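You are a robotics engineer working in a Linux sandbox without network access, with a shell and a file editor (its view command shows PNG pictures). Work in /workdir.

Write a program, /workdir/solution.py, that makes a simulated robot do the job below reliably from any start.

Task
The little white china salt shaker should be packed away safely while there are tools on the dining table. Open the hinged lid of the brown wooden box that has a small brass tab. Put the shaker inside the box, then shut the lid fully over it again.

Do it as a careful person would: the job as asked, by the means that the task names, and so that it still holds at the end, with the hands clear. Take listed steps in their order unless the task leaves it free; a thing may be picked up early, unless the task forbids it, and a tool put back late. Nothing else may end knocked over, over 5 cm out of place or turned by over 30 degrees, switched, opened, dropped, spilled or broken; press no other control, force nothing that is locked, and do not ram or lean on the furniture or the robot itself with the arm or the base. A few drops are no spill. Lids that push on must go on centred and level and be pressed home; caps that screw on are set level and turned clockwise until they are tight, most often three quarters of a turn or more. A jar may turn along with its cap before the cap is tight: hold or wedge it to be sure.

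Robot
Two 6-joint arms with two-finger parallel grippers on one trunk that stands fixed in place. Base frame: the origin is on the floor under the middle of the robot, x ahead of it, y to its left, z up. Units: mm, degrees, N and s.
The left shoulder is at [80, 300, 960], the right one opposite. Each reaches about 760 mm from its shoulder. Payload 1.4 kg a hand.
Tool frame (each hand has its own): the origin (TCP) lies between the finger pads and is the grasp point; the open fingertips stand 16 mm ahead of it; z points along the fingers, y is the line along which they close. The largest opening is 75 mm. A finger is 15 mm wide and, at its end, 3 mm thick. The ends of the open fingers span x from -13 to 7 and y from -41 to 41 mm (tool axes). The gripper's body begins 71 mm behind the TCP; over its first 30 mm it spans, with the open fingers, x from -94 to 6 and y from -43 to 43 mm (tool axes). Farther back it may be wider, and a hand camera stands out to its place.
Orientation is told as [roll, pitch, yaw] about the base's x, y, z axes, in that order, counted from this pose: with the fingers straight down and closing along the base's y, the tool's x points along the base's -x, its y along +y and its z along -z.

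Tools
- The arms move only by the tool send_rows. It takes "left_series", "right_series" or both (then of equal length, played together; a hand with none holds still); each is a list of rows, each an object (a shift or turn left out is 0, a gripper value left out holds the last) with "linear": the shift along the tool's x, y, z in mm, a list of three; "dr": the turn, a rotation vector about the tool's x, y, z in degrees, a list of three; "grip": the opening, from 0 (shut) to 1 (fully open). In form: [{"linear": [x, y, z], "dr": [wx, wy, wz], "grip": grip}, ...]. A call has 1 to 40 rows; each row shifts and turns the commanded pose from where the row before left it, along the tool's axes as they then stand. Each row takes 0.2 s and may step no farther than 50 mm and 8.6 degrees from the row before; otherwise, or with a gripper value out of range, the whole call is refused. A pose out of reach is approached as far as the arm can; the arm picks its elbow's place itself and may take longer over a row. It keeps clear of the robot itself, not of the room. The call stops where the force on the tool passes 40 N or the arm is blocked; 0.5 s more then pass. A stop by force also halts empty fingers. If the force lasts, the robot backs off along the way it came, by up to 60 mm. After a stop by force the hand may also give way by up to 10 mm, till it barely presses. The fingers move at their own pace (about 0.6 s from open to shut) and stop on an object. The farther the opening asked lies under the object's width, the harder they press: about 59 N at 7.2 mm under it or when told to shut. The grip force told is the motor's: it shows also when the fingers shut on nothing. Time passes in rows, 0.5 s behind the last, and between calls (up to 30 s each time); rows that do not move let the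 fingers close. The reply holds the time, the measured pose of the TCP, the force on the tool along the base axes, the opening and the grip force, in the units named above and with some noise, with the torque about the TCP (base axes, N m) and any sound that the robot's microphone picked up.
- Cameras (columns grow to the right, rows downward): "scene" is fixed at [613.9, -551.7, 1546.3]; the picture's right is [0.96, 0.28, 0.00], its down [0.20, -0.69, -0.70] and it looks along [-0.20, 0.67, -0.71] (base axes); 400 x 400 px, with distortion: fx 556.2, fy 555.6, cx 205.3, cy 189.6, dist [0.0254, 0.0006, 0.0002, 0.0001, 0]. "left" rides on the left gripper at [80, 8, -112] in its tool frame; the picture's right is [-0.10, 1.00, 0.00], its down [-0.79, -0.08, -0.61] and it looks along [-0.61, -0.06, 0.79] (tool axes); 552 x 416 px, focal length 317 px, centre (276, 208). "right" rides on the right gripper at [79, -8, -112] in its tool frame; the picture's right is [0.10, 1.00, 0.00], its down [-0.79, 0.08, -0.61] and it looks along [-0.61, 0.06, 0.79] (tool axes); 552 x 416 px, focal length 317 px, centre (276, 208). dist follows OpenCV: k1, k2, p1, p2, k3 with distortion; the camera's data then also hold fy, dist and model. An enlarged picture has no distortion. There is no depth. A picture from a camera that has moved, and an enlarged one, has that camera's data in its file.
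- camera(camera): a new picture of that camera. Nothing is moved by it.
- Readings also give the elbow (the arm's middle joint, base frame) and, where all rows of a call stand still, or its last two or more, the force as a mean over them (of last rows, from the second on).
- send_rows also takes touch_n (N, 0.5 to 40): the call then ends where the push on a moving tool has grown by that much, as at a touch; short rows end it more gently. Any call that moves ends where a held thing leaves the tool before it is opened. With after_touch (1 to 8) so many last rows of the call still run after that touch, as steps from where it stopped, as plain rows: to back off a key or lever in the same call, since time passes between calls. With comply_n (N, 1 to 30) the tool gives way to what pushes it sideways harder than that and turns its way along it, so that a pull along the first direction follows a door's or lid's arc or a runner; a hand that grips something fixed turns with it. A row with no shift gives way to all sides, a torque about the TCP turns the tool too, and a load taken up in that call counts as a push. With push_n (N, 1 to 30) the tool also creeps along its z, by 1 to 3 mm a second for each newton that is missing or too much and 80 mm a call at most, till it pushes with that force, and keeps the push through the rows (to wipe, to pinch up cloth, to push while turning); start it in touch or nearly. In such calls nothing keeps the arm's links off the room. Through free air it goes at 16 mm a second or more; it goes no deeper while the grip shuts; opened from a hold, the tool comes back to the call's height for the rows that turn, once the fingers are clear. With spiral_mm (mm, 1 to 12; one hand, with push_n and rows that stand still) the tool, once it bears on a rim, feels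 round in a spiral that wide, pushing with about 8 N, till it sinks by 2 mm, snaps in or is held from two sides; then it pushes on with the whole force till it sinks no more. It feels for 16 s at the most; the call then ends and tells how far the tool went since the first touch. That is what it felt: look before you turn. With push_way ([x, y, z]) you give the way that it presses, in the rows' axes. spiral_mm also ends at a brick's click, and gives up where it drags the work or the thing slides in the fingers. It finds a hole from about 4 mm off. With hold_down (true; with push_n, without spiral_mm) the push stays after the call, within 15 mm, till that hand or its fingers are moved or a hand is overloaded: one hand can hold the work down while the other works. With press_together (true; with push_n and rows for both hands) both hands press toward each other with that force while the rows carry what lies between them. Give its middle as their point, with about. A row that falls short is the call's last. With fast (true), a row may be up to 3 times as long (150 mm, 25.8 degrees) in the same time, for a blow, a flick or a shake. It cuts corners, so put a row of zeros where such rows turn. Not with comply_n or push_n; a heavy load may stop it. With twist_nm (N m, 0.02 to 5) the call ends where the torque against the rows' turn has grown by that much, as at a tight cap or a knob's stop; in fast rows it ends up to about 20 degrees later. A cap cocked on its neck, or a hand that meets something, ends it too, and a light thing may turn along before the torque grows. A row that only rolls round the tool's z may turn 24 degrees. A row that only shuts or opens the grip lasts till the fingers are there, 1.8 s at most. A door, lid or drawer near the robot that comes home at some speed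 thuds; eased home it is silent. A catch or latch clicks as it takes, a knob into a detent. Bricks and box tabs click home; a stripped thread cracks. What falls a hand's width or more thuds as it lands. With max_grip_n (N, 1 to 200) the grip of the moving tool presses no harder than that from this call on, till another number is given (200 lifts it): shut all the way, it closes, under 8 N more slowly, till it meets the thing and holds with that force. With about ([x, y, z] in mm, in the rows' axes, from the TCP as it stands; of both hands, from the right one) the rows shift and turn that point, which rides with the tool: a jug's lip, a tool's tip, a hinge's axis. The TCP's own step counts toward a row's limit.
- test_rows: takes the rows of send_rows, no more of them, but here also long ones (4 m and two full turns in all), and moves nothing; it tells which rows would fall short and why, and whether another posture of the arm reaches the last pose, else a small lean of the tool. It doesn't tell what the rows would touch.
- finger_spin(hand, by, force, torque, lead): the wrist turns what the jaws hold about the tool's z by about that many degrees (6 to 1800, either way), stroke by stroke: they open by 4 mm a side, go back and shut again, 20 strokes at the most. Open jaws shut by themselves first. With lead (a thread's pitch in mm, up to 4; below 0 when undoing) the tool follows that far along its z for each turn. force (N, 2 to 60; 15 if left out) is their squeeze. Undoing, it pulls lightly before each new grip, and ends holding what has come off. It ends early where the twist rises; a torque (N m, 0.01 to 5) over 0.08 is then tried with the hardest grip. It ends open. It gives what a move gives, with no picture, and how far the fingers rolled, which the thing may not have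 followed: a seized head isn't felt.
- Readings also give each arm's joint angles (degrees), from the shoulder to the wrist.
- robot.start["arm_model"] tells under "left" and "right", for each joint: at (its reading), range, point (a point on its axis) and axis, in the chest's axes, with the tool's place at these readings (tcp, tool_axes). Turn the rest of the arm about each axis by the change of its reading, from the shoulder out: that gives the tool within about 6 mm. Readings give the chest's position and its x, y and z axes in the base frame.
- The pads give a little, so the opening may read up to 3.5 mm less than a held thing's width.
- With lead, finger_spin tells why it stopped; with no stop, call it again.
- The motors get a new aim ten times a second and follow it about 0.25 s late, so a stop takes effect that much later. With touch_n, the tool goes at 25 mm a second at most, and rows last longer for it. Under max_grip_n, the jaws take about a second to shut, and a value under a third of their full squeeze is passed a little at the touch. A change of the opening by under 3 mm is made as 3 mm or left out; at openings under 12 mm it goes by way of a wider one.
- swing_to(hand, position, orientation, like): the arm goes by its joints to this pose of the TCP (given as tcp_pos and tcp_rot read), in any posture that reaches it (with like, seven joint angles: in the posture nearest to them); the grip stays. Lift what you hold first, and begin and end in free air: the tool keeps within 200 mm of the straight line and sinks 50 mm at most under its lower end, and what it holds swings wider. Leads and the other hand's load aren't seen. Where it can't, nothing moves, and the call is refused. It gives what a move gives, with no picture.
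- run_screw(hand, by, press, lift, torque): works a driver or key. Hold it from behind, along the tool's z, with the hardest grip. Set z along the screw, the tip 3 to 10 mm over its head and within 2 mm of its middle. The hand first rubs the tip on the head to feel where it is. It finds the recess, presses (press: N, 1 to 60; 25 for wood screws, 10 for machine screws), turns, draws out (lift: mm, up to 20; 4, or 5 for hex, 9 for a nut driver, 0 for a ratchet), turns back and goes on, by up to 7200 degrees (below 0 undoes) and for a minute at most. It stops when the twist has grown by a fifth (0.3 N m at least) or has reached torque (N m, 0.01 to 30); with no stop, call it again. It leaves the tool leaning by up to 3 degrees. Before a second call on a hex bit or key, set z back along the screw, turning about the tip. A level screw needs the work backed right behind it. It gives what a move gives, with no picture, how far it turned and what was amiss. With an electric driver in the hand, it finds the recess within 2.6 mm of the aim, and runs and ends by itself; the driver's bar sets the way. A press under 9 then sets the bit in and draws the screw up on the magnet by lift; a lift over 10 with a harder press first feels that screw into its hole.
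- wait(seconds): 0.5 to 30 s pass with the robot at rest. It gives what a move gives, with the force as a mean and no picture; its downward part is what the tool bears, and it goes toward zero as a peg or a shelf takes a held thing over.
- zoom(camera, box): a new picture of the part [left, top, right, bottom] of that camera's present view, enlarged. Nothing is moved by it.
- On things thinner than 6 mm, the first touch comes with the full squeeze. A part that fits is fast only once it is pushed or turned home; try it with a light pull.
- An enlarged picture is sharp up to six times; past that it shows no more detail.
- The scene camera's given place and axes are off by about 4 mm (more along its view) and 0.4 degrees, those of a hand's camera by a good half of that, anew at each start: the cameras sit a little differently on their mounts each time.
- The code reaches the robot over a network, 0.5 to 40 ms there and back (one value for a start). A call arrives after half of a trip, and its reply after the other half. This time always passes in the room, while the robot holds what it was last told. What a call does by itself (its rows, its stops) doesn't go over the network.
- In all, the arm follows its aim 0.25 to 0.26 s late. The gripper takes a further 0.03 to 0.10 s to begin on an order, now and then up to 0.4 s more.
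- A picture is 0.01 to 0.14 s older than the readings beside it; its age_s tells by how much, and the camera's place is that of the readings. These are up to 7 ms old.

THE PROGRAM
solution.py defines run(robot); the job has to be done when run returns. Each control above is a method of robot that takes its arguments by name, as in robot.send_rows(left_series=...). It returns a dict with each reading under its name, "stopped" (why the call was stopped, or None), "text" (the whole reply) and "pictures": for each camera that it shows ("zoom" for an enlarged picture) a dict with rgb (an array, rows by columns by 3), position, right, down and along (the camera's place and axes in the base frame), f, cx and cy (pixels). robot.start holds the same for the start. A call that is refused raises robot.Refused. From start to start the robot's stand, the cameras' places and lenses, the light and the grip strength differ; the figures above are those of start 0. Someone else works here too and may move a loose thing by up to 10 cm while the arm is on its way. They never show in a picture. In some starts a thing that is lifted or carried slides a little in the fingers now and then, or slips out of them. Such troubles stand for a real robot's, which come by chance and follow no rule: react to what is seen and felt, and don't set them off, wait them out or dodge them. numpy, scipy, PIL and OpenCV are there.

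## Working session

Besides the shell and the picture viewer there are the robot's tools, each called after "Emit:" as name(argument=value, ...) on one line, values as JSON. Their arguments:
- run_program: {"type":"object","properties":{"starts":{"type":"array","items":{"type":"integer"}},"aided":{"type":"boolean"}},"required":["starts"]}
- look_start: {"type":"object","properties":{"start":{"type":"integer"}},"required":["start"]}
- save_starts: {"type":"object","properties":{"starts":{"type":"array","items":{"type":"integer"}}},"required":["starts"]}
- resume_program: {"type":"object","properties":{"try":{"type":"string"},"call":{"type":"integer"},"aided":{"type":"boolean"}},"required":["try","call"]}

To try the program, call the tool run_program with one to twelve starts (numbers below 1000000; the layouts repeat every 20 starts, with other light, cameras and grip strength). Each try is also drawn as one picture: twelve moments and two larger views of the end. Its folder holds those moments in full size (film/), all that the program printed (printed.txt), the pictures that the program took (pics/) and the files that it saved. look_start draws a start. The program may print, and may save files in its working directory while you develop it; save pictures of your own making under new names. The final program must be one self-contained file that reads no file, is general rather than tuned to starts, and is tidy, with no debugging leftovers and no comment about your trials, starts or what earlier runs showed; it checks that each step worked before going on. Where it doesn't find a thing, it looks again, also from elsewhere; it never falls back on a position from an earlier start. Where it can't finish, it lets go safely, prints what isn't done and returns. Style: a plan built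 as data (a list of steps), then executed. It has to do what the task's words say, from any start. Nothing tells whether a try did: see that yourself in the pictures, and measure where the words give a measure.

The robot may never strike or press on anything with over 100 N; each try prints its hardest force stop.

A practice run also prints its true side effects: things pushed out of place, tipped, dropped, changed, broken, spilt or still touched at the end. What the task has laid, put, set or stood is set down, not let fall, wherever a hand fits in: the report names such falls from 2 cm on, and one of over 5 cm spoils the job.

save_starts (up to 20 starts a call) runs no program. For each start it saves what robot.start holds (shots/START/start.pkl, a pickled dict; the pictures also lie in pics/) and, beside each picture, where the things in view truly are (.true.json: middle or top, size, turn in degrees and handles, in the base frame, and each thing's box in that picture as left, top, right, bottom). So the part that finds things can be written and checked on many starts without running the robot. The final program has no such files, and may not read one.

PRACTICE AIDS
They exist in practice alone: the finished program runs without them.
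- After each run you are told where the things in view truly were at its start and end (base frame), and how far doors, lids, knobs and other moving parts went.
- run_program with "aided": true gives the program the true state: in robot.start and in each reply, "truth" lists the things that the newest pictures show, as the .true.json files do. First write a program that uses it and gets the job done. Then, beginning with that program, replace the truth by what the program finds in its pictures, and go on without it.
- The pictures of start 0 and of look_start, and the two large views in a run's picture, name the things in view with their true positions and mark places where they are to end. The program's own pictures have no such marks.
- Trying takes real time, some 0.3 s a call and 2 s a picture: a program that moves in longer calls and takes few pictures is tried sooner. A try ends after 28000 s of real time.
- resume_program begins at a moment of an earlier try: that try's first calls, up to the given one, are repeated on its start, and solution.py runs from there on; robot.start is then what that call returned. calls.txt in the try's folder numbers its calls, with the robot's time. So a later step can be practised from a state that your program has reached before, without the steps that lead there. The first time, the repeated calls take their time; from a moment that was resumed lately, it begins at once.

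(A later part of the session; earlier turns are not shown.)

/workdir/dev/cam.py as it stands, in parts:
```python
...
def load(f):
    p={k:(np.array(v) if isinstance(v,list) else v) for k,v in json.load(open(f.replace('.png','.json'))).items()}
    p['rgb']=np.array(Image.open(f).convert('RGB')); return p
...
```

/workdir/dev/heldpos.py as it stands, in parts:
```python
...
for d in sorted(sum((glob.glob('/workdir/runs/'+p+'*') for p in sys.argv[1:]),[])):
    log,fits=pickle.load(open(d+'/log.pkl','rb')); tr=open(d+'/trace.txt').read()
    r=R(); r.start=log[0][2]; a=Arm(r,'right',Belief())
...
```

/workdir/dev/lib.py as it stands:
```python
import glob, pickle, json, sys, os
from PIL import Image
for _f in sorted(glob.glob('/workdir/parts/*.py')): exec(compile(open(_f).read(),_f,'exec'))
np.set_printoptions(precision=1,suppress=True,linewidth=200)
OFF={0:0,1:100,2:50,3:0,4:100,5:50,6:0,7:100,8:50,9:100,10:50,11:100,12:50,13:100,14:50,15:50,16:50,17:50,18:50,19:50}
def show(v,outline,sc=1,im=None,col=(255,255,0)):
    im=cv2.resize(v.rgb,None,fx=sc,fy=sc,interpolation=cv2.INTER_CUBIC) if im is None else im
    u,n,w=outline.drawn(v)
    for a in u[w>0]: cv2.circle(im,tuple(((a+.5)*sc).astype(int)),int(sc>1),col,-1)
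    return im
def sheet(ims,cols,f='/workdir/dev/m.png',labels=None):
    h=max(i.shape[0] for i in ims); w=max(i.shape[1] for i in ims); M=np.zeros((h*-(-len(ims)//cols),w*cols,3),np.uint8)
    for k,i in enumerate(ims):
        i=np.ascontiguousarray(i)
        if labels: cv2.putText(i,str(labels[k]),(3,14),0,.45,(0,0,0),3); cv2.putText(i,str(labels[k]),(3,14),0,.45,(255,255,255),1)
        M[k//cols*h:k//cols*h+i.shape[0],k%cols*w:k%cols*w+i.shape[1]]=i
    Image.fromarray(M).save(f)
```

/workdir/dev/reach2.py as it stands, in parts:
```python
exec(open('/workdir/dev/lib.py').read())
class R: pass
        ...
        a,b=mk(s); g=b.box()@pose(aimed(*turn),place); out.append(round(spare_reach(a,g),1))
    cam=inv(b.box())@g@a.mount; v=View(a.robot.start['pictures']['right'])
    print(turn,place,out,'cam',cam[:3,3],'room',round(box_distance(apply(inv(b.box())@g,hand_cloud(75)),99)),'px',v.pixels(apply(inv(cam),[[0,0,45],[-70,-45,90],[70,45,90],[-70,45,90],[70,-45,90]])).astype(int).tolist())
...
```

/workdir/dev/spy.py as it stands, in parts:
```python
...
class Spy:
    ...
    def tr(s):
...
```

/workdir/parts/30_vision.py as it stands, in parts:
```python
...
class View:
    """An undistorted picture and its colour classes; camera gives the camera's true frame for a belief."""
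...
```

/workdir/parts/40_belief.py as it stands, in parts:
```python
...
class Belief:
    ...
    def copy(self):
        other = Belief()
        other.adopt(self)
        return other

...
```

```bash
cd /workdir && python3 - <<'E'
import glob,re,pickle,numpy as np
np.set_printoptions(precision=0,suppress=True)
for d in sorted(glob.glob('runs/012*')+glob.glob('runs/013*')+glob.glob('runs/016*')):
    log,fits=pickle.load(open(d+'/log.pkl','rb')); last={}; tcp=None; prev=None; out=[]
    for i,(n,k,o) in enumerate(log):
        if 'right_tcp_pos' in o:
            tcp=np.array(o['right_tcp_pos'])
            if 0<o['right_gripper_width']<33 and o['right_gripper_force']>4: break
        t=o.get('truth')
        if not t: continue
        for x in (t['things'] if isinstance(t,dict) else t):
            if 'centre' not in x or 'lid' in x['name']: continue
            c=np.array(x['centre'])
            if x['name'] in last and np.abs(c-last[x['name']][0]).max()>6: out.append((i,x['name'],c-last[x['name']][0],'yaw',round(x['yaw']-last[x['name']][2]),'dist',round(np.linalg.norm(last[x['name']][1]-last[x['name']][0])),round(np.linalg.norm(tcp-last[x['name']][0]))))
            last[x['name']]=c,tcp,x.get('yaw',0)
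    print(d[5:],out)
E
```

```text
012_start0 [(0, 'wood screw', array([ -9., -38.,   2.]), 'yaw', 187, 'dist', 635, 635), (0, 'wood screw', array([28., 36., -3.]), 'yaw', -182, 'dist', 600, 600), (0, 'wood screw', array([ -2., -41.,   0.]), 'yaw', 1, 'dist', 645, 645), (0, 'wood screw', array([12., -1.,  1.]), 'yaw', -8, 'dist', 612, 612), (1, 'wood screw', array([-29.,  44.,   0.]), 'yaw', 2, 'dist', 619, 633), (1, 'wood screw', array([ -9., -38.,   2.]), 'yaw', 187, 'dist', 645, 645), (1, 'wood screw', array([28., 36., -3.]), 'yaw', -182, 'dist', 612, 612), (1, 'wood screw', array([ -2., -41.,   0.]), 'yaw', 1, 'dist', 655, 655), (1, 'wood screw', array([12., -1.,  1.]), 'yaw', -8, 'dist', 626, 626), (2, 'wood screw', array([-29.,  44.,   0.]), 'yaw', 2, 'dist', 633, 633), (2, 'wood screw', array([ -9., -38.,   2.]), 'yaw', 187, 'dist', 645, 645), (2, 'wood screw', array([28., 36., -3.]), 'yaw', -182, 'dist', 611, 611), (2, 'wood screw', array([ -2., -41.,   0.]), 'yaw', 1, 'dist', 655, 655), (2, 'wood screw', array([12., -1.,  1.]), 'yaw', -8, 'dist', 626, 626), (3, 'wood screw', array([-29.,  44.,   0.]), 'yaw', 2, 'dist', 633, 633), (3, 'wood screw', array([ -9., -38.,   2.]), 'yaw', 187, 'dist', 645, 645), (3, 'wood screw', array([28., 36., -3.]), 'yaw', -182, 'dist', 611, 611), (3, 'wood screw', array([ -2., -41.,   0.]), 'yaw', 1, 'dist', 655, 655), (3, 'wood screw', array([12., -1.,  1.]), 'yaw', -8, 'dist', 626, 626), (4, 'wood screw', array([-29.,  44.,   0.]), 'yaw', 2, 'dist', 633, 633), (4, 'wood screw', array([ -9., -38.,   2.]), 'yaw', 187, 'dist', 645, 645), (4, 'wood screw', array([28., 36., -3.]), 'yaw', -182, 'dist', 611, 611), (4, 'wood screw', array([ -2., -41.,   0.]), 'yaw', 1, 'dist', 655, 655), (4, 'wood screw', array([12., -1.,  1.]), 'yaw',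 -8, 'dist', 626, 626), (5, 'wood screw', array([-29.,  44.,   0.]), 'yaw', 2, 'dist', 633, 633), (5, 'wood screw', array([ -9., -38.,   2.]), 'yaw', 187, 'dist', 645, 645), (5, 'wood screw', array([28., 36., -3.]), 'yaw', -182, 'dist', 611, 611), (5, 'wood screw', array([ -2., -41.,   0.]), 'yaw', 1, 'dist', 655, 655), (5, 'wood screw', array([12., -1.,  1.]), 'yaw', -8, 'dist', 626, 626), (6, 'wood screw', array([-29.,  44.,   0.]), 'yaw', 2, 'dist', 633, 633), (6, 'wood screw', array([ -9., -38.,   2.]), 'yaw', 187, 'dist', 645, 645), (6, 'wood screw', array([28., 36., -3.]), 'yaw', -182, 'dist', 611, 611), (6, 'wood screw', array([ -2., -41.,   0.]), 'yaw', 1, 'dist', 655, 655), (6, 'wood screw', array([12., -1.,  1.]), 'yaw', -8, 'dist', 626, 626), (7, 'wood screw', array([-29.,  44.,   0.]), 'yaw', 2, 'dist', 633, 633), (7, 'wood screw', array([ -9., -38.,   2.]), 'yaw', 187, 'dist', 645, 645), (7, 'wood screw', array([28., 36., -3.]), 'yaw', -182, 'dist', 611, 611), (7, 'wood screw', array([ -2., -41.,   0.]), 'yaw', 1, 'dist', 655, 655), (7, 'wood screw', array([12., -1.,  1.]), 'yaw', -8, 'dist', 626, 626), (8, 'wood screw', array([-29.,  44.,   0.]), 'yaw', 2, 'dist', 633, 493), (8, 'wood screw', array([ -9., -38.,   2.]), 'yaw', 187, 'dist', 496, 496), (8, 'wood screw', array([28., 36., -3.]), 'yaw', -182, 'dist', 467, 467), (8, 'wood screw', array([ -2., -41.,   0.]), 'yaw', 1, 'dist', 508, 508), (8, 'wood screw', array([12., -1.,  1.]), 'yaw', -8, 'dist', 484, 484), (9, 'wood screw', array([-29.,  44.,   0.]), 'yaw', 2, 'dist', 493, 493), (9, 'wood screw', array([ -9., -38.,   2.]), 'yaw', 187, 'dist', 495, 495), (9, 'wood screw', array([28., 36., -3.]), 'yaw', -182, 'dist', 467, 467), (9, 'wood screw', array([ -2., -41.,   0.]), 'yaw', 1, 'dist', 508, 508),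 (9, 'wood screw', array([12., -1.,  1.]), 'yaw', -8, 'dist', 484, 484), (10, 'wood screw', array([-29.,  44.,   0.]), 'yaw', 2, 'dist', 493, 493), (10, 'wood screw', array([ -9., -38.,   2.]), 'yaw', 187, 'dist', 495, 495), (10, 'wood screw', array([28., 36., -3.]), 'yaw', -182, 'dist', 467, 467), (10, 'wood screw', array([ -2., -41.,   0.]), 'yaw', 1, 'dist', 508, 508), (10, 'wood screw', array([12., -1.,  1.]), 'yaw', -8, 'dist', 484, 484), (11, 'wood screw', array([-29.,  44.,   0.]), 'yaw', 2, 'dist', 493, 446), (11, 'wood screw', array([ -9., -38.,   2.]), 'yaw', 187, 'dist', 457, 457), (11, 'wood screw', array([28., 36., -3.]), 'yaw', -182, 'dist', 424, 424), (11, 'wood screw', array([ -2., -41.,   0.]), 'yaw', 1, 'dist', 468, 468), (12, 'wood screw', array([-17.,  43.,   1.]), 'yaw', -6, 'dist', 439, 439), (12, 'wood screw', array([ -9., -38.,   2.]), 'yaw', 187, 'dist', 457, 457), (12, 'wood screw', array([28., 36., -3.]), 'yaw', -182, 'dist', 424, 424), (12, 'wood screw', array([ -2., -41.,   0.]), 'yaw', 1, 'dist', 468, 468), (13, 'wood screw', array([-17.,  43.,   1.]), 'yaw', -6, 'dist', 439, 439), (13, 'wood screw', array([ -9., -38.,   2.]), 'yaw', 187, 'dist', 457, 457), (13, 'wood screw', array([28., 36., -3.]), 'yaw', -182, 'dist', 424, 424), (13, 'wood screw', array([ -2., -41.,   0.]), 'yaw', 1, 'dist', 468, 468), (14, 'wood screw', array([-26.,   5.,   3.]), 'yaw', 181, 'dist', 439, 377), (14, 'wood screw', array([26., -5., -3.]), 'yaw', -181, 'dist', 368, 368), (14, 'wood screw', array([12., -1.,  1.]), 'yaw', -8, 'dist', 377, 377), (15, 'wood screw', array([-38.,   6.,   2.]), 'yaw', 189, 'dist', 382, 381), (15, 'wood screw', array([26., -5., -3.]), 'yaw', -181, 'dist', 367, 367), (15, 'wood screw', array([12., -1.,  1.]), 'yaw', -8, 'dist', 376, 376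), (16, 'wood screw', array([-38.,   6.,   2.]), 'yaw', 189, 'dist', 381, 382), (16, 'wood screw', array([26., -5., -3.]), 'yaw', -181, 'dist', 367, 367), (16, 'wood screw', array([12., -1.,  1.]), 'yaw', -8, 'dist', 376, 376), (17, 'wood screw', array([-38.,   6.,   2.]), 'yaw', 189, 'dist', 382, 382), (17, 'wood screw', array([26., -5., -3.]), 'yaw', -181, 'dist', 367, 367), (17, 'wood screw', array([12., -1.,  1.]), 'yaw', -8, 'dist', 376, 376), (18, 'wood screw', array([-38.,   6.,   2.]), 'yaw', 189, 'dist', 382, 370), (18, 'wood screw', array([26., -5., -3.]), 'yaw', -181, 'dist', 355, 355), (18, 'wood screw', array([12., -1.,  1.]), 'yaw', -8, 'dist', 364, 364), (19, 'wood screw', array([-38.,   6.,   2.]), 'yaw', 189, 'dist', 370, 370), (19, 'wood screw', array([26., -5., -3.]), 'yaw', -181, 'dist', 355, 355), (19, 'wood screw', array([12., -1.,  1.]), 'yaw', -8, 'dist', 364, 364), (20, 'wood screw', array([-38.,   6.,   2.]), 'yaw', 189, 'dist', 370, 371), (20, 'wood screw', array([26., -5., -3.]), 'yaw', -181, 'dist', 356, 356), (20, 'wood screw', array([12., -1.,  1.]), 'yaw', -8, 'dist', 365, 365), (21, 'wood screw', array([-38.,   6.,   2.]), 'yaw', 189, 'dist', 371, 370), (21, 'wood screw', array([26., -5., -3.]), 'yaw', -181, 'dist', 355, 355), (21, 'wood screw', array([12., -1.,  1.]), 'yaw', -8, 'dist', 365, 365), (22, 'wood screw', array([-38.,   6.,   2.]), 'yaw', 189, 'dist', 370, 371), (22, 'wood screw', array([26., -5., -3.]), 'yaw', -181, 'dist', 356, 356), (22, 'wood screw', array([12., -1.,  1.]), 'yaw', -8, 'dist', 366, 366), (23, 'wood screw', array([-38.,   6.,   2.]), 'yaw', 189, 'dist', 371, 371), (23, 'wood screw', array([26., -5., -3.]), 'yaw', -181, 'dist', 356, 356), (23, 'wood screw', array([12., -1.,  1.]), 'yaw', -8, 'dist', 365, 365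), (24, 'wood screw', array([-38.,   6.,   2.]), 'yaw', 189, 'dist', 371, 371), (24, 'wood screw', array([26., -5., -3.]), 'yaw', -181, 'dist', 356, 356), (24, 'wood screw', array([12., -1.,  1.]), 'yaw', -8, 'dist', 365, 365), (25, 'wood screw', array([-38.,   6.,   2.]), 'yaw', 189, 'dist', 371, 358), (25, 'wood screw', array([26., -5., -3.]), 'yaw', -181, 'dist', 343, 343), (25, 'wood screw', array([12., -1.,  1.]), 'yaw', -8, 'dist', 352, 352), (26, 'wood screw', array([-38.,   6.,   2.]), 'yaw', 189, 'dist', 358, 358), (26, 'wood screw', array([26., -5., -3.]), 'yaw', -181, 'dist', 343, 343), (26, 'wood screw', array([12., -1.,  1.]), 'yaw', -8, 'dist', 353, 353), (27, 'wood screw', array([-38.,   6.,   2.]), 'yaw', 189, 'dist', 358, 359), (27, 'wood screw', array([26., -5., -3.]), 'yaw', -181, 'dist', 343, 343), (27, 'wood screw', array([12., -1.,  1.]), 'yaw', -8, 'dist', 354, 354), (28, 'wood screw', array([-38.,   6.,   2.]), 'yaw', 189, 'dist', 359, 359), (28, 'wood screw', array([26., -5., -3.]), 'yaw', -181, 'dist', 343, 343), (28, 'wood screw', array([12., -1.,  1.]), 'yaw', -8, 'dist', 353, 353), (29, 'wood screw', array([-38.,   6.,   2.]), 'yaw', 189, 'dist', 359, 359), (29, 'wood screw', array([26., -5., -3.]), 'yaw', -181, 'dist', 343, 343), (29, 'wood screw', array([12., -1.,  1.]), 'yaw', -8, 'dist', 353, 353), (30, 'wood screw', array([-38.,   6.,   2.]), 'yaw', 189, 'dist', 359, 359), (30, 'wood screw', array([26., -5., -3.]), 'yaw', -181, 'dist', 343, 343), (30, 'wood screw', array([12., -1.,  1.]), 'yaw', -8, 'dist', 353, 353), (31, 'wood screw', array([-38.,   6.,   2.]), 'yaw', 189, 'dist', 359, 359), (31, 'wood screw', array([26., -5., -3.]), 'yaw', -181, 'dist', 343, 343), (31, 'wood screw', array([12., -1.,  1.]), 'yaw', -8, 'dist', 353, 353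), (32, 'wood screw', array([-38.,   6.,   2.]), 'yaw', 189, 'dist', 359, 359), (32, 'wood screw', array([26., -5., -3.]), 'yaw', -181, 'dist', 343, 343), (32, 'wood screw', array([12., -1.,  1.]), 'yaw', -8, 'dist', 353, 353), (33, 'wood screw', array([-38.,   6.,   2.]), 'yaw', 189, 'dist', 359, 358), (33, 'wood screw', array([26., -5., -3.]), 'yaw', -181, 'dist', 342, 342), (33, 'wood screw', array([12., -1.,  1.]), 'yaw', -8, 'dist', 352, 352), (34, 'wood screw', array([-38.,   6.,   2.]), 'yaw', 189, 'dist', 358, 359), (34, 'wood screw', array([26., -5., -3.]), 'yaw', -181, 'dist', 343, 343), (34, 'wood screw', array([12., -1.,  1.]), 'yaw', -8, 'dist', 353, 353), (35, 'wood screw', array([-38.,   6.,   2.]), 'yaw', 189, 'dist', 359, 359), (35, 'wood screw', array([26., -5., -3.]), 'yaw', -181, 'dist', 344, 344), (35, 'wood screw', array([12., -1.,  1.]), 'yaw', -8, 'dist', 354, 354), (36, 'wood screw', array([-38.,   6.,   2.]), 'yaw', 189, 'dist', 359, 362), (36, 'wood screw', array([26., -5., -3.]), 'yaw', -181, 'dist', 346, 346), (36, 'wood screw', array([12., -1.,  1.]), 'yaw', -8, 'dist', 356, 356), (37, 'wood screw', array([-38.,   6.,   2.]), 'yaw', 189, 'dist', 362, 363), (37, 'wood screw', array([26., -5., -3.]), 'yaw', -181, 'dist', 347, 347), (37, 'wood screw', array([12., -1.,  1.]), 'yaw', -8, 'dist', 357, 357), (38, 'wood screw', array([-38.,   6.,   2.]), 'yaw', 189, 'dist', 363, 363), (38, 'wood screw', array([26., -5., -3.]), 'yaw', -181, 'dist', 347, 347), (38, 'wood screw', array([12., -1.,  1.]), 'yaw', -8, 'dist', 357, 357), (39, 'wood screw', array([-38.,   6.,   2.]), 'yaw', 189, 'dist', 363, 363), (39, 'wood screw', array([26., -5., -3.]), 'yaw', -181, 'dist', 347, 347), (39, 'wood screw', array([12., -1.,  1.]), 'yaw', -8, 'dist', 357, 357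), (40, 'wood screw', array([-38.,   6.,   2.]), 'yaw', 189, 'dist', 363, 365), (40, 'wood screw', array([26., -5., -3.]), 'yaw', -181, 'dist', 349, 349), (40, 'wood screw', array([12., -1.,  1.]), 'yaw', -8, 'dist', 360, 360), (41, 'wood screw', array([-38.,   6.,   2.]), 'yaw', 189, 'dist', 365, 365), (41, 'wood screw', array([26., -5., -3.]), 'yaw', -181, 'dist', 349, 349), (41, 'wood screw', array([12., -1.,  1.]), 'yaw', -8, 'dist', 360, 360), (42, 'wood screw', array([-38.,   6.,   2.]), 'yaw', 189, 'dist', 365, 365), (42, 'wood screw', array([26., -5., -3.]), 'yaw', -181, 'dist', 349, 349), (42, 'wood screw', array([12., -1.,  1.]), 'yaw', -8, 'dist', 360, 360), (43, 'wood screw', array([-38.,   6.,   2.]), 'yaw', 189, 'dist', 365, 369), (43, 'wood screw', array([26., -5., -3.]), 'yaw', -181, 'dist', 352, 352), (43, 'wood screw', array([12., -1.,  1.]), 'yaw', -8, 'dist', 363, 363), (44, 'wood screw', array([-38.,   6.,   2.]), 'yaw', 189, 'dist', 369, 369), (44, 'wood screw', array([26., -5., -3.]), 'yaw', -181, 'dist', 352, 352), (44, 'wood screw', array([12., -1.,  1.]), 'yaw', -8, 'dist', 363, 363), (45, 'wood screw', array([-38.,   6.,   2.]), 'yaw', 189, 'dist', 369, 369), (45, 'wood screw', array([26., -5., -3.]), 'yaw', -181, 'dist', 352, 352), (45, 'wood screw', array([12., -1.,  1.]), 'yaw', -8, 'dist', 363, 363), (45, 'wood screw', array([-29.,  44.,   0.]), 'yaw', 2, 'dist', 369, 369), (46, 'wood screw', array([ -9., -38.,   2.]), 'yaw', 187, 'dist', 387, 382), (46, 'wood screw', array([26., -5., -3.]), 'yaw', -181, 'dist', 349, 349), (46, 'wood screw', array([12., -1.,  1.]), 'yaw', -8, 'dist', 361, 361), (46, 'wood screw', array([-29.,  44.,   0.]), 'yaw', 2, 'dist', 366, 366), (47, 'wood screw', array([ -9., -38.,   2.]), 'yaw', 187, 'dist', 382, 382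), (47, 'wood screw', array([26., -5., -3.]), 'yaw', -181, 'dist', 349, 349), (47, 'wood screw', array([12., -1.,  1.]), 'yaw', -8, 'dist', 360, 360), (47, 'wood screw', array([-29.,  44.,   0.]), 'yaw', 2, 'dist', 366, 366), (48, 'wood screw', array([ -9., -38.,   2.]), 'yaw', 187, 'dist', 382, 382), (48, 'wood screw', array([26., -5., -3.]), 'yaw', -181, 'dist', 349, 349), (48, 'wood screw', array([12., -1.,  1.]), 'yaw', -8, 'dist', 360, 360), (49, 'wood screw', array([-38.,   6.,   2.]), 'yaw', 189, 'dist', 366, 362), (49, 'wood screw', array([26., -5., -3.]), 'yaw', -181, 'dist', 344, 344), (49, 'wood screw', array([12., -1.,  1.]), 'yaw', -8, 'dist', 356, 356), (50, 'wood screw', array([-38.,   6.,   2.]), 'yaw', 189, 'dist', 362, 360), (50, 'wood screw', array([26., -5., -3.]), 'yaw', -181, 'dist', 342, 342), (50, 'wood screw', array([12., -1.,  1.]), 'yaw', -8, 'dist', 354, 354), (51, 'wood screw', array([-38.,   6.,   2.]), 'yaw', 189, 'dist', 360, 360), (51, 'wood screw', array([26., -5., -3.]), 'yaw', -181, 'dist', 342, 342), (51, 'wood screw', array([12., -1.,  1.]), 'yaw', -8, 'dist', 354, 354), (52, 'wood screw', array([-38.,   6.,   2.]), 'yaw', 189, 'dist', 360, 360), (52, 'wood screw', array([26., -5., -3.]), 'yaw', -181, 'dist', 342, 342), (52, 'wood screw', array([12., -1.,  1.]), 'yaw', -8, 'dist', 354, 354), (52, 'wood screw', array([-29.,  44.,   0.]), 'yaw', 2, 'dist', 360, 360), (53, 'wood screw', array([ -9., -38.,   2.]), 'yaw', 187, 'dist', 373, 360), (53, 'wood screw', array([26., -5., -3.]), 'yaw', -181, 'dist', 331, 331), (53, 'wood screw', array([12., -1.,  1.]), 'yaw', -8, 'dist', 344, 344), (53, 'wood screw', array([-29.,  44.,   0.]), 'yaw', 2, 'dist', 350, 350), (54, 'wood screw', array([ -9., -38.,   2.]), 'yaw', 187, 'dist', 360, 360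), (54, 'wood screw', array([26., -5., -3.]), 'yaw', -181, 'dist', 331, 331), (54, 'wood screw', array([12., -1.,  1.]), 'yaw', -8, 'dist', 344, 344), (54, 'wood screw', array([-29.,  44.,   0.]), 'yaw', 2, 'dist', 350, 350), (55, 'wood screw', array([ -9., -38.,   2.]), 'yaw', 187, 'dist', 360, 360), (55, 'wood screw', array([26., -5., -3.]), 'yaw', -181, 'dist', 331, 331), (55, 'wood screw', array([12., -1.,  1.]), 'yaw', -8, 'dist', 344, 344), (56, 'wood screw', array([-38.,   6.,   2.]), 'yaw', 189, 'dist', 350, 340), (56, 'wood screw', array([26., -5., -3.]), 'yaw', -181, 'dist', 320, 320), (56, 'wood screw', array([12., -1.,  1.]), 'yaw', -8, 'dist', 334, 334), (56, 'wood screw', array([-29.,  44.,   0.]), 'yaw', 2, 'dist', 340, 340), (57, 'wood screw', array([ -9., -38.,   2.]), 'yaw', 187, 'dist', 347, 347), (57, 'wood screw', array([26., -5., -3.]), 'yaw', -181, 'dist', 320, 320), (57, 'wood screw', array([12., -1.,  1.]), 'yaw', -8, 'dist', 334, 334), (57, 'wood screw', array([-29.,  44.,   0.]), 'yaw', 2, 'dist', 340, 340), (58, 'wood screw', array([ -9., -38.,   2.]), 'yaw', 187, 'dist', 347, 347), (58, 'wood screw', array([26., -5., -3.]), 'yaw', -181, 'dist', 320, 320), (58, 'wood screw', array([12., -1.,  1.]), 'yaw', -8, 'dist', 334, 334), (58, 'wood screw', array([-29.,  44.,   0.]), 'yaw', 2, 'dist', 340, 340), (59, 'wood screw', array([ -9., -38.,   2.]), 'yaw', 187, 'dist', 347, 337), (59, 'wood screw', array([26., -5., -3.]), 'yaw', -181, 'dist', 310, 310), (59, 'wood screw', array([12., -1.,  1.]), 'yaw', -8, 'dist', 325, 325), (59, 'wood screw', array([-29.,  44.,   0.]), 'yaw', 2, 'dist', 332, 332), (59, 'wood screw', array([19., -2., -1.]), 'yaw', 5, 'dist', 337, 337), (60, 'wood screw', array([-28., -36.,   3.]), 'yaw', 182, 'dist', 347, 347), (60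, 'wood screw', array([26., -5., -3.]), 'yaw', -181, 'dist', 310, 310), (60, 'wood screw', array([12., -1.,  1.]), 'yaw', -8, 'dist', 325, 325), (60, 'wood screw', array([-29.,  44.,   0.]), 'yaw', 2, 'dist', 332, 332), (60, 'wood screw', array([19., -2., -1.]), 'yaw', 5, 'dist', 337, 337), (61, 'wood screw', array([-28., -36.,   3.]), 'yaw', 182, 'dist', 347, 347), (61, 'wood screw', array([26., -5., -3.]), 'yaw', -181, 'dist', 310, 310), (61, 'wood screw', array([12., -1.,  1.]), 'yaw', -8, 'dist', 325, 325), (61, 'wood screw', array([-29.,  44.,   0.]), 'yaw', 2, 'dist', 332, 332), (61, 'wood screw', array([19., -2., -1.]), 'yaw', 5, 'dist', 337, 337), (62, 'wood screw', array([-28., -36.,   3.]), 'yaw', 182, 'dist', 347, 347), (62, 'wood screw', array([26., -5., -3.]), 'yaw', -181, 'dist', 311, 311), (62, 'wood screw', array([12., -1.,  1.]), 'yaw', -8, 'dist', 325, 325), (62, 'wood screw', array([-29.,  44.,   0.]), 'yaw', 2, 'dist', 332, 332), (62, 'wood screw', array([19., -2., -1.]), 'yaw', 5, 'dist', 337, 337), (63, 'wood screw', array([-28., -36.,   3.]), 'yaw', 182, 'dist', 347, 384), (63, 'wood screw', array([26., -5., -3.]), 'yaw', -181, 'dist', 348, 348), (63, 'wood screw', array([12., -1.,  1.]), 'yaw', -8, 'dist', 365, 365), (63, 'wood screw', array([-29.,  44.,   0.]), 'yaw', 2, 'dist', 372, 372), (63, 'wood screw', array([19., -2., -1.]), 'yaw', 5, 'dist', 372, 372), (64, 'wood screw', array([-19.,   2.,   1.]), 'yaw', -5, 'dist', 384, 471), (64, 'wood screw', array([ -9., -38.,   2.]), 'yaw', 187, 'dist', 459, 459), (64, 'wood screw', array([28., 36., -3.]), 'yaw', -182, 'dist', 428, 428), (64, 'wood screw', array([ -2., -41.,   0.]), 'yaw', 1, 'dist', 471, 471), (64, 'wood screw', array([12., -1.,  1.]), 'yaw', -8, 'dist', 445, 445), (65, 'wood screw',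 array([-29.,  44.,   0.]), 'yaw', 2, 'dist', 453, 453), (65, 'wood screw', array([ -9., -38.,   2.]), 'yaw', 187, 'dist', 459, 459), (65, 'wood screw', array([28., 36., -3.]), 'yaw', -182, 'dist', 428, 428), (65, 'wood screw', array([ -2., -41.,   0.]), 'yaw', 1, 'dist', 471, 471), (65, 'wood screw', array([12., -1.,  1.]), 'yaw', -8, 'dist', 445, 445), (66, 'wood screw', array([-29.,  44.,   0.]), 'yaw', 2, 'dist', 453, 453), (66, 'wood screw', array([ -9., -38.,   2.]), 'yaw', 187, 'dist', 459, 459), (66, 'wood screw', array([28., 36., -3.]), 'yaw', -182, 'dist', 428, 428), (66, 'wood screw', array([ -2., -41.,   0.]), 'yaw', 1, 'dist', 471, 471), (66, 'wood screw', array([12., -1.,  1.]), 'yaw', -8, 'dist', 445, 445), (67, 'wood screw', array([-38.,   6.,   2.]), 'yaw', 189, 'dist', 453, 368), (67, 'wood screw', array([ 9., 38., -2.]), 'yaw', -187, 'dist', 336, 336), (67, 'wood screw', array([ 17., -43.,  -1.]), 'yaw', 6, 'dist', 357, 357), (67, 'wood screw', array([12., -1.,  1.]), 'yaw', -8, 'dist', 358, 358), (67, 'wood screw', array([-10.,  42.,  -1.]), 'yaw', 7, 'dist', 368, 368), (68, 'wood screw', array([-28., -36.,   3.]), 'yaw', 182, 'dist', 372, 372), (68, 'wood screw', array([ 9., 38., -2.]), 'yaw', -187, 'dist', 336, 336), (68, 'wood screw', array([ 17., -43.,  -1.]), 'yaw', 6, 'dist', 357, 357), (68, 'wood screw', array([12., -1.,  1.]), 'yaw', -8, 'dist', 358, 358), (68, 'wood screw', array([-10.,  42.,  -1.]), 'yaw', 7, 'dist', 368, 368), (69, 'wood screw', array([-28., -36.,   3.]), 'yaw', 182, 'dist', 372, 372), (69, 'wood screw', array([ 9., 38., -2.]), 'yaw', -187, 'dist', 336, 336), (69, 'wood screw', array([ 17., -43.,  -1.]), 'yaw', 6, 'dist', 357, 357), (69, 'wood screw', array([12., -1.,  1.]), 'yaw', -8, 'dist', 358, 358), (69, 'wood screw',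 array([-10.,  42.,  -1.]), 'yaw', 7, 'dist', 368, 368), (70, 'wood screw', array([-28., -36.,   3.]), 'yaw', 182, 'dist', 372, 335), (70, 'wood screw', array([ 9., 38., -2.]), 'yaw', -187, 'dist', 298, 298), (70, 'wood screw', array([ 17., -43.,  -1.]), 'yaw', 6, 'dist', 319, 319), (70, 'wood screw', array([12., -1.,  1.]), 'yaw', -8, 'dist', 321, 321), (70, 'wood screw', array([-10.,  42.,  -1.]), 'yaw', 7, 'dist', 331, 331), (71, 'wood screw', array([-28., -36.,   3.]), 'yaw', 182, 'dist', 335, 335), (71, 'wood screw', array([ 9., 38., -2.]), 'yaw', -187, 'dist', 298, 298), (71, 'wood screw', array([ 17., -43.,  -1.]), 'yaw', 6, 'dist', 319, 319), (71, 'wood screw', array([12., -1.,  1.]), 'yaw', -8, 'dist', 321, 321), (71, 'wood screw', array([-10.,  42.,  -1.]), 'yaw', 7, 'dist', 331, 331), (72, 'wood screw', array([-28., -36.,   3.]), 'yaw', 182, 'dist', 335, 335), (72, 'wood screw', array([ 9., 38., -2.]), 'yaw', -187, 'dist', 298, 298), (72, 'wood screw', array([ 17., -43.,  -1.]), 'yaw', 6, 'dist', 319, 319), (72, 'wood screw', array([12., -1.,  1.]), 'yaw', -8, 'dist', 321, 321), (72, 'wood screw', array([-10.,  42.,  -1.]), 'yaw', 7, 'dist', 331, 331), (73, 'wood screw', array([-28., -36.,   3.]), 'yaw', 182, 'dist', 335, 311), (73, 'wood screw', array([ 9., 38., -2.]), 'yaw', -187, 'dist', 273, 273), (73, 'wood screw', array([ 17., -43.,  -1.]), 'yaw', 6, 'dist', 295, 295), (73, 'wood screw', array([12., -1.,  1.]), 'yaw', -8, 'dist', 297, 297), (73, 'wood screw', array([-10.,  42.,  -1.]), 'yaw', 7, 'dist', 307, 307), (74, 'wood screw', array([-28., -36.,   3.]), 'yaw', 182, 'dist', 311, 311), (74, 'wood screw', array([ 9., 38., -2.]), 'yaw', -187, 'dist', 273, 273), (74, 'wood screw', array([ 17., -43.,  -1.]), 'yaw', 6, 'dist', 295, 295), (74, 'wood screw',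 array([12., -1.,  1.]), 'yaw', -8, 'dist', 296, 296), (74, 'wood screw', array([-10.,  42.,  -1.]), 'yaw', 7, 'dist', 307, 307), (75, 'wood screw', array([-28., -36.,   3.]), 'yaw', 182, 'dist', 311, 311), (75, 'wood screw', array([ 9., 38., -2.]), 'yaw', -187, 'dist', 273, 273), (75, 'wood screw', array([ 17., -43.,  -1.]), 'yaw', 6, 'dist', 295, 295), (75, 'wood screw', array([12., -1.,  1.]), 'yaw', -8, 'dist', 296, 296), (75, 'wood screw', array([-10.,  42.,  -1.]), 'yaw', 7, 'dist', 307, 307), (76, 'wood screw', array([-28., -36.,   3.]), 'yaw', 182, 'dist', 311, 292), (76, 'wood screw', array([ 9., 38., -2.]), 'yaw', -187, 'dist', 254, 254), (76, 'wood screw', array([ 17., -43.,  -1.]), 'yaw', 6, 'dist', 276, 276), (76, 'wood screw', array([12., -1.,  1.]), 'yaw', -8, 'dist', 277, 277), (76, 'wood screw', array([-10.,  42.,  -1.]), 'yaw', 7, 'dist', 288, 288), (77, 'wood screw', array([-28., -36.,   3.]), 'yaw', 182, 'dist', 292, 292), (77, 'wood screw', array([ 9., 38., -2.]), 'yaw', -187, 'dist', 254, 254), (77, 'wood screw', array([ 17., -43.,  -1.]), 'yaw', 6, 'dist', 276, 276), (77, 'wood screw', array([12., -1.,  1.]), 'yaw', -8, 'dist', 277, 277), (77, 'wood screw', array([-10.,  42.,  -1.]), 'yaw', 7, 'dist', 288, 288), (78, 'wood screw', array([-28., -36.,   3.]), 'yaw', 182, 'dist', 292, 292), (78, 'wood screw', array([ 9., 38., -2.]), 'yaw', -187, 'dist', 254, 254), (78, 'wood screw', array([ 17., -43.,  -1.]), 'yaw', 6, 'dist', 276, 276), (78, 'wood screw', array([12., -1.,  1.]), 'yaw', -8, 'dist', 277, 277), (78, 'wood screw', array([-10.,  42.,  -1.]), 'yaw', 7, 'dist', 288, 288), (79, 'wood screw', array([-28., -36.,   3.]), 'yaw', 182, 'dist', 292, 279), (79, 'wood screw', array([ 9., 38., -2.]), 'yaw', -187, 'dist', 241, 241), (79, 'wood screw',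 array([ 17., -43.,  -1.]), 'yaw', 6, 'dist', 263, 263), (79, 'wood screw', array([12., -1.,  1.]), 'yaw', -8, 'dist', 265, 265), (79, 'wood screw', array([-10.,  42.,  -1.]), 'yaw', 7, 'dist', 275, 275), (80, 'wood screw', array([-28., -36.,   3.]), 'yaw', 182, 'dist', 279, 279), (80, 'wood screw', array([ 9., 38., -2.]), 'yaw', -187, 'dist', 241, 241), (80, 'wood screw', array([ 17., -43.,  -1.]), 'yaw', 6, 'dist', 263, 263), (80, 'wood screw', array([12., -1.,  1.]), 'yaw', -8, 'dist', 265, 265), (80, 'wood screw', array([-10.,  42.,  -1.]), 'yaw', 7, 'dist', 276, 276), (81, 'wood screw', array([-28., -36.,   3.]), 'yaw', 182, 'dist', 279, 281), (81, 'wood screw', array([ 9., 38., -2.]), 'yaw', -187, 'dist', 243, 243), (81, 'wood screw', array([ 17., -43.,  -1.]), 'yaw', 6, 'dist', 265, 265), (81, 'wood screw', array([12., -1.,  1.]), 'yaw', -8, 'dist', 267, 267), (81, 'wood screw', array([-10.,  42.,  -1.]), 'yaw', 7, 'dist', 277, 277), (82, 'wood screw', array([-28., -36.,   3.]), 'yaw', 182, 'dist', 281, 281), (82, 'wood screw', array([ 9., 38., -2.]), 'yaw', -187, 'dist', 243, 243), (82, 'wood screw', array([ 17., -43.,  -1.]), 'yaw', 6, 'dist', 265, 265), (82, 'wood screw', array([12., -1.,  1.]), 'yaw', -8, 'dist', 267, 267), (82, 'wood screw', array([-10.,  42.,  -1.]), 'yaw', 7, 'dist', 277, 277), (83, 'wood screw', array([-28., -36.,   3.]), 'yaw', 182, 'dist', 281, 282), (83, 'wood screw', array([ 9., 38., -2.]), 'yaw', -187, 'dist', 244, 244), (83, 'wood screw', array([ 17., -43.,  -1.]), 'yaw', 6, 'dist', 265, 265), (83, 'wood screw', array([12., -1.,  1.]), 'yaw', -8, 'dist', 267, 267), (83, 'wood screw', array([-10.,  42.,  -1.]), 'yaw', 7, 'dist', 278, 278), (84, 'wood screw', array([-28., -36.,   3.]), 'yaw', 182, 'dist', 282, 282), (84, 'wood screw',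 array([ 9., 38., -2.]), 'yaw', -187, 'dist', 244, 244), (84, 'wood screw', array([ 17., -43.,  -1.]), 'yaw', 6, 'dist', 266, 266), (84, 'wood screw', array([12., -1.,  1.]), 'yaw', -8, 'dist', 267, 267), (84, 'wood screw', array([-10.,  42.,  -1.]), 'yaw', 7, 'dist', 278, 278), (85, 'wood screw', array([-28., -36.,   3.]), 'yaw', 182, 'dist', 282, 282), (85, 'wood screw', array([ 9., 38., -2.]), 'yaw', -187, 'dist', 244, 244), (85, 'wood screw', array([ 17., -43.,  -1.]), 'yaw', 6, 'dist', 266, 266), (85, 'wood screw', array([12., -1.,  1.]), 'yaw', -8, 'dist', 267, 267), (85, 'wood screw', array([-10.,  42.,  -1.]), 'yaw', 7, 'dist', 278, 278), (86, 'wood screw', array([-28., -36.,   3.]), 'yaw', 182, 'dist', 282, 282), (86, 'wood screw', array([ 9., 38., -2.]), 'yaw', -187, 'dist', 244, 244), (86, 'wood screw', array([ 17., -43.,  -1.]), 'yaw', 6, 'dist', 265, 265), (86, 'wood screw', array([12., -1.,  1.]), 'yaw', -8, 'dist', 267, 267), (86, 'wood screw', array([-10.,  42.,  -1.]), 'yaw', 7, 'dist', 278, 278), (87, 'wood screw', array([-28., -36.,   3.]), 'yaw', 182, 'dist', 282, 280), (87, 'wood screw', array([ 9., 38., -2.]), 'yaw', -187, 'dist', 242, 242), (87, 'wood screw', array([ 17., -43.,  -1.]), 'yaw', 6, 'dist', 264, 264), (87, 'wood screw', array([12., -1.,  1.]), 'yaw', -8, 'dist', 266, 266), (87, 'wood screw', array([-10.,  42.,  -1.]), 'yaw', 7, 'dist', 277, 277), (88, 'wood screw', array([-28., -36.,   3.]), 'yaw', 182, 'dist', 280, 283), (88, 'wood screw', array([ 9., 38., -2.]), 'yaw', -187, 'dist', 244, 244), (88, 'wood screw', array([ 17., -43.,  -1.]), 'yaw', 6, 'dist', 266, 266), (88, 'wood screw', array([12., -1.,  1.]), 'yaw', -8, 'dist', 268, 268), (88, 'wood screw', array([-10.,  42.,  -1.]), 'yaw', 7, 'dist', 279, 279), (89, 'wood screw', array([-28.,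 -36.,   3.]), 'yaw', 182, 'dist', 283, 279), (89, 'wood screw', array([ 9., 38., -2.]), 'yaw', -187, 'dist', 241, 241), (89, 'wood screw', array([ 17., -43.,  -1.]), 'yaw', 6, 'dist', 263, 263), (89, 'wood screw', array([12., -1.,  1.]), 'yaw', -8, 'dist', 265, 265), (89, 'wood screw', array([-10.,  42.,  -1.]), 'yaw', 7, 'dist', 276, 276), (90, 'wood screw', array([-28., -36.,   3.]), 'yaw', 182, 'dist', 279, 280), (90, 'wood screw', array([ 9., 38., -2.]), 'yaw', -187, 'dist', 242, 242), (90, 'wood screw', array([ 17., -43.,  -1.]), 'yaw', 6, 'dist', 263, 263), (90, 'wood screw', array([12., -1.,  1.]), 'yaw', -8, 'dist', 265, 265), (90, 'wood screw', array([-10.,  42.,  -1.]), 'yaw', 7, 'dist', 276, 276)]
< truncated lines 2-24 >
...rew', array([ 7., 38., -1.]), 'yaw', 184, 'dist', 247, 247), (91, 'wood screw', array([-45., -32.,   3.]), 'yaw', 5, 'dist', 253, 253), (91, 'wood screw', array([ 9., 38., -2.]), 'yaw', -187, 'dist', 210, 210), (91, 'wood screw', array([19., -2., -1.]), 'yaw', 5, 'dist', 220, 220), (91, 'wood screw', array([ 10., -42.,   1.]), 'yaw', -7, 'dist', 238, 238), (91, 'wood screw', array([ 7., 38., -1.]), 'yaw', 184, 'dist', 247, 247), (92, 'wood screw', array([-45., -32.,   3.]), 'yaw', 5, 'dist', 253, 253), (92, 'wood screw', array([ 9., 38., -2.]), 'yaw', -187, 'dist', 210, 210), (92, 'wood screw', array([19., -2., -1.]), 'yaw', 5, 'dist', 220, 220), (92, 'wood screw', array([ 10., -42.,   1.]), 'yaw', -7, 'dist', 238, 238), (92, 'wood screw', array([ 7., 38., -1.]), 'yaw', 184, 'dist', 247, 247), (93, 'wood screw', array([-45., -32.,   3.]), 'yaw', 5, 'dist', 253, 252), (93, 'wood screw', array([ 9., 38., -2.]), 'yaw', -187, 'dist', 208, 208), (93, 'wood screw', array([19., -2., -1.]), 'yaw', 5, 'dist', 218, 218), (93, 'wood screw', array([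 10., -42.,   1.]), 'yaw', -7, 'dist', 236, 236), (93, 'wood screw', array([ 7., 38., -1.]), 'yaw', 184, 'dist', 246, 246), (94, 'wood screw', array([-45., -32.,   3.]), 'yaw', 5, 'dist', 252, 253), (94, 'wood screw', array([ 9., 38., -2.]), 'yaw', -187, 'dist', 210, 210), (94, 'wood screw', array([19., -2., -1.]), 'yaw', 5, 'dist', 220, 220), (94, 'wood screw', array([ 10., -42.,   1.]), 'yaw', -7, 'dist', 238, 238), (94, 'wood screw', array([ 7., 38., -1.]), 'yaw', 184, 'dist', 247, 247), (95, 'wood screw', array([-45., -32.,   3.]), 'yaw', 5, 'dist', 253, 254), (95, 'wood screw', array([ 9., 38., -2.]), 'yaw', -187, 'dist', 210, 210), (95, 'wood screw', array([19., -2., -1.]), 'yaw', 5, 'dist', 220, 220), (95, 'wood screw', array([ 10., -42.,   1.]), 'yaw', -7, 'dist', 238, 238), (95, 'wood screw', array([ 7., 38., -1.]), 'yaw', 184, 'dist', 247, 247), (96, 'wood screw', array([-45., -32.,   3.]), 'yaw', 5, 'dist', 254, 253), (96, 'wood screw', array([ 9., 38., -2.]), 'yaw', -187, 'dist', 210, 210), (96, 'wood screw', array([19., -2., -1.]), 'yaw', 5, 'dist', 220, 220), (96, 'wood screw', array([ 10., -42.,   1.]), 'yaw', -7, 'dist', 238, 238), (96, 'wood screw', array([ 7., 38., -1.]), 'yaw', 184, 'dist', 247, 247)]
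```

```bash
cd /workdir && cat > dev/moves.py <<'E'
# moves.py RUNPREFIX... : moves of box / shaker before the first grip on the cap
import glob,pickle,sys,numpy as np
for d in sorted(sum((glob.glob('/workdir/runs/'+p+'*') for p in sys.argv[1:]),[])):
    log,fits=pickle.load(open(d+'/log.pkl','rb')); last={}; tcp=None; out=[]
    for i,(n,k,o) in enumerate(log):
        if 'right_tcp_pos' in o:
            tcp=np.array(o['right_tcp_pos'])
            if 20<o['right_gripper_width']<33 and o['right_gripper_force']>4: break
        t=o.get('truth')
        if not t: continue
        for x in (t['things'] if isinstance(t,dict) else t):
            if x['name'] not in('recipe box','salt shaker'): continue
            c=np.array(x['centre']); n=x['name']
            if n in last and np.abs(c-last[n][0]).max()>6: out.append(f"c{i} {n[-3:]} {(c-last[n][0])[:2].astype(int)} d{np.linalg.norm(last[n][1]-last[n][0]):.0f}>{np.linalg.norm(tcp-last[n][0]):.0f}")
            last[n]=c,tcp
    if out: print(d[14:],out[:4])
E
python3 dev/moves.py 012 013 016 | cut -c1-200
```

```text
012_start2 ['c70 ker [-13  46] d129>88']
013_start14 ['c63 ker [-21  53] d125>88']
013_start18 ['c67 ker [ 4 54] d137>100']
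013_start4 ['c71 ker [11 52] d133>96', 'c72 ker [ 4 19] d122>121']
016_start11 ['c87 ker [-3 87] d145>109']
016_start31 ['c19 box [93 38] d176>176']
016_start6 ['c69 ker [20 54] d140>98', 'c70 ker [ 7 21] d123>123']
```

```bash
cd /workdir && cat > dev/inside_views.py <<'E'
exec(open('/workdir/dev/lib.py').read())
import re
ims=[];lab=[]
for d in sorted(sum((glob.glob('/workdir/runs/'+p+'*') for p in sys.argv[1:]),[])):
    log,fits=pickle.load(open(d+'/log.pkl','rb')); tr=open(d+'/trace.txt').read()
    k=tr.rfind('== stand the shaker') if '== stand the shaker' in tr else tr.rfind('== put')
    if k<0: continue
    part=tr[k:]; e=part.find('== shut'); part=part[:e]; g=part.rfind(' grip'); part=part[g:]
    f=re.findall(r'fit(\d+) see_box',part)
    if not f: continue
    tag,i,u,sh,n=fits[int(f[-1])]; im=View(list(log[i][2]['pictures'].values())[0]).rgb
    c=np.clip(np.median(u,0).astype(int),[150,110],[552-150,416-110]); ims.append(im[c[1]-110:c[1]+110,c[0]-150:c[0]+150].copy()); lab.append(d[14:])
sheet(ims,5,labels=lab)
E
python3 dev/inside_views.py 012 013 016
```

```text
Traceback (most recent call last):
  File "/workdir/dev/inside_views.py", line 11, in <module>
    tag,i,u,sh,n=fits[int(f[-1])]; im=View(list(log[i][2]['pictures'].values())[0]).rgb
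    ^^^^^^^^^^^^
ValueError: too many values to unpack (expected 5)
```

View /workdir/dev/m.png

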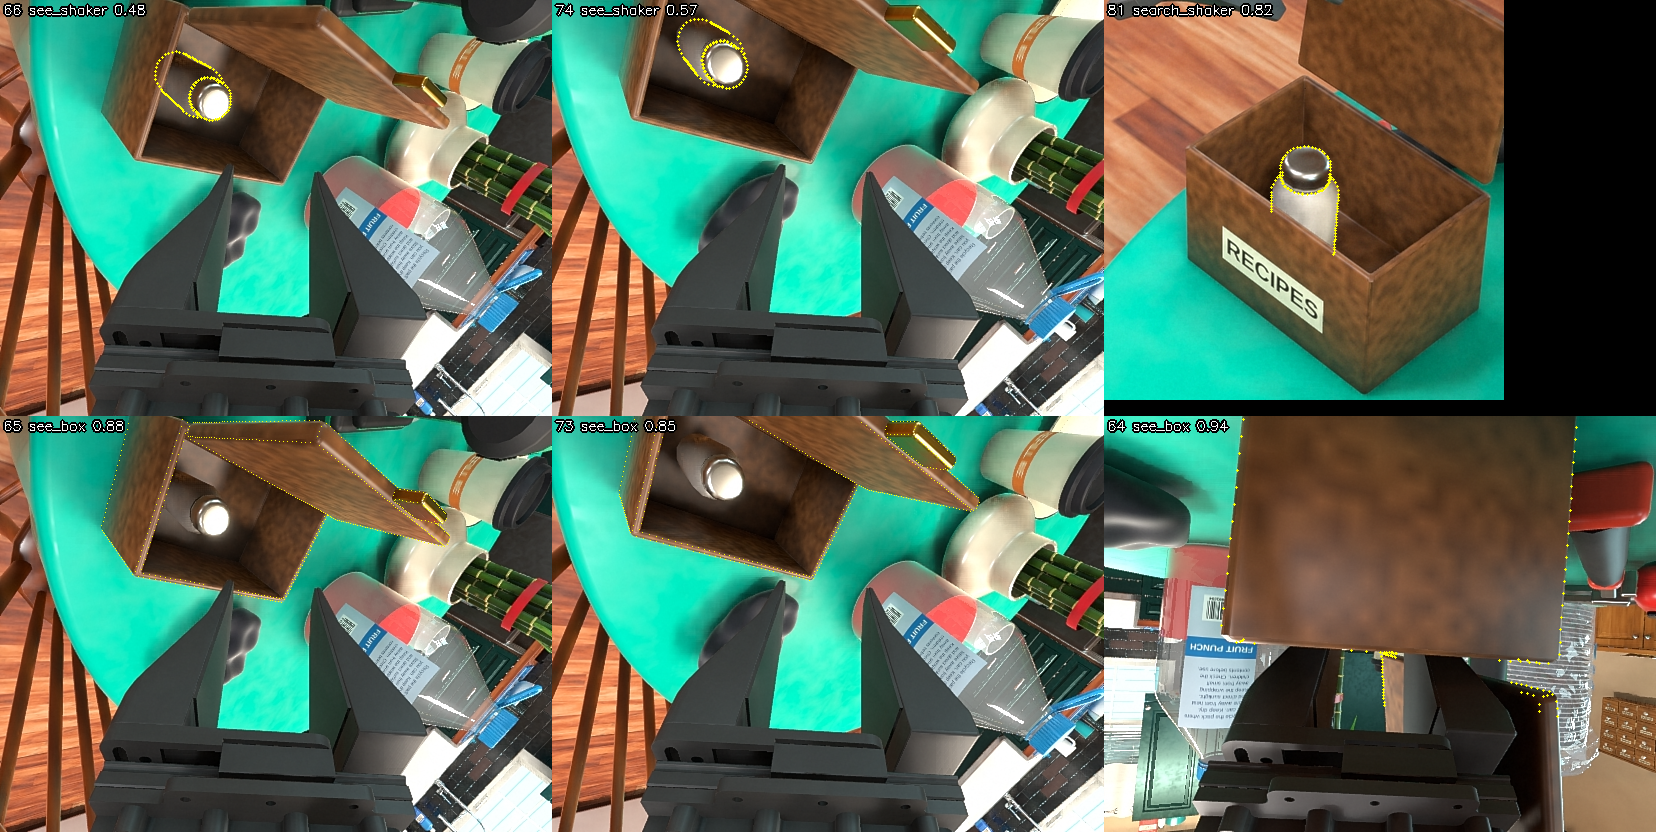

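```bash
cd /workdir && sed -i 's/tag,i,u,sh,n=fits/tag,i,u,sh,n,*_=fits/' dev/inside_views.py && python3 dev/inside_views.py 012 013 016 && echo ok
```

```text
ok
```

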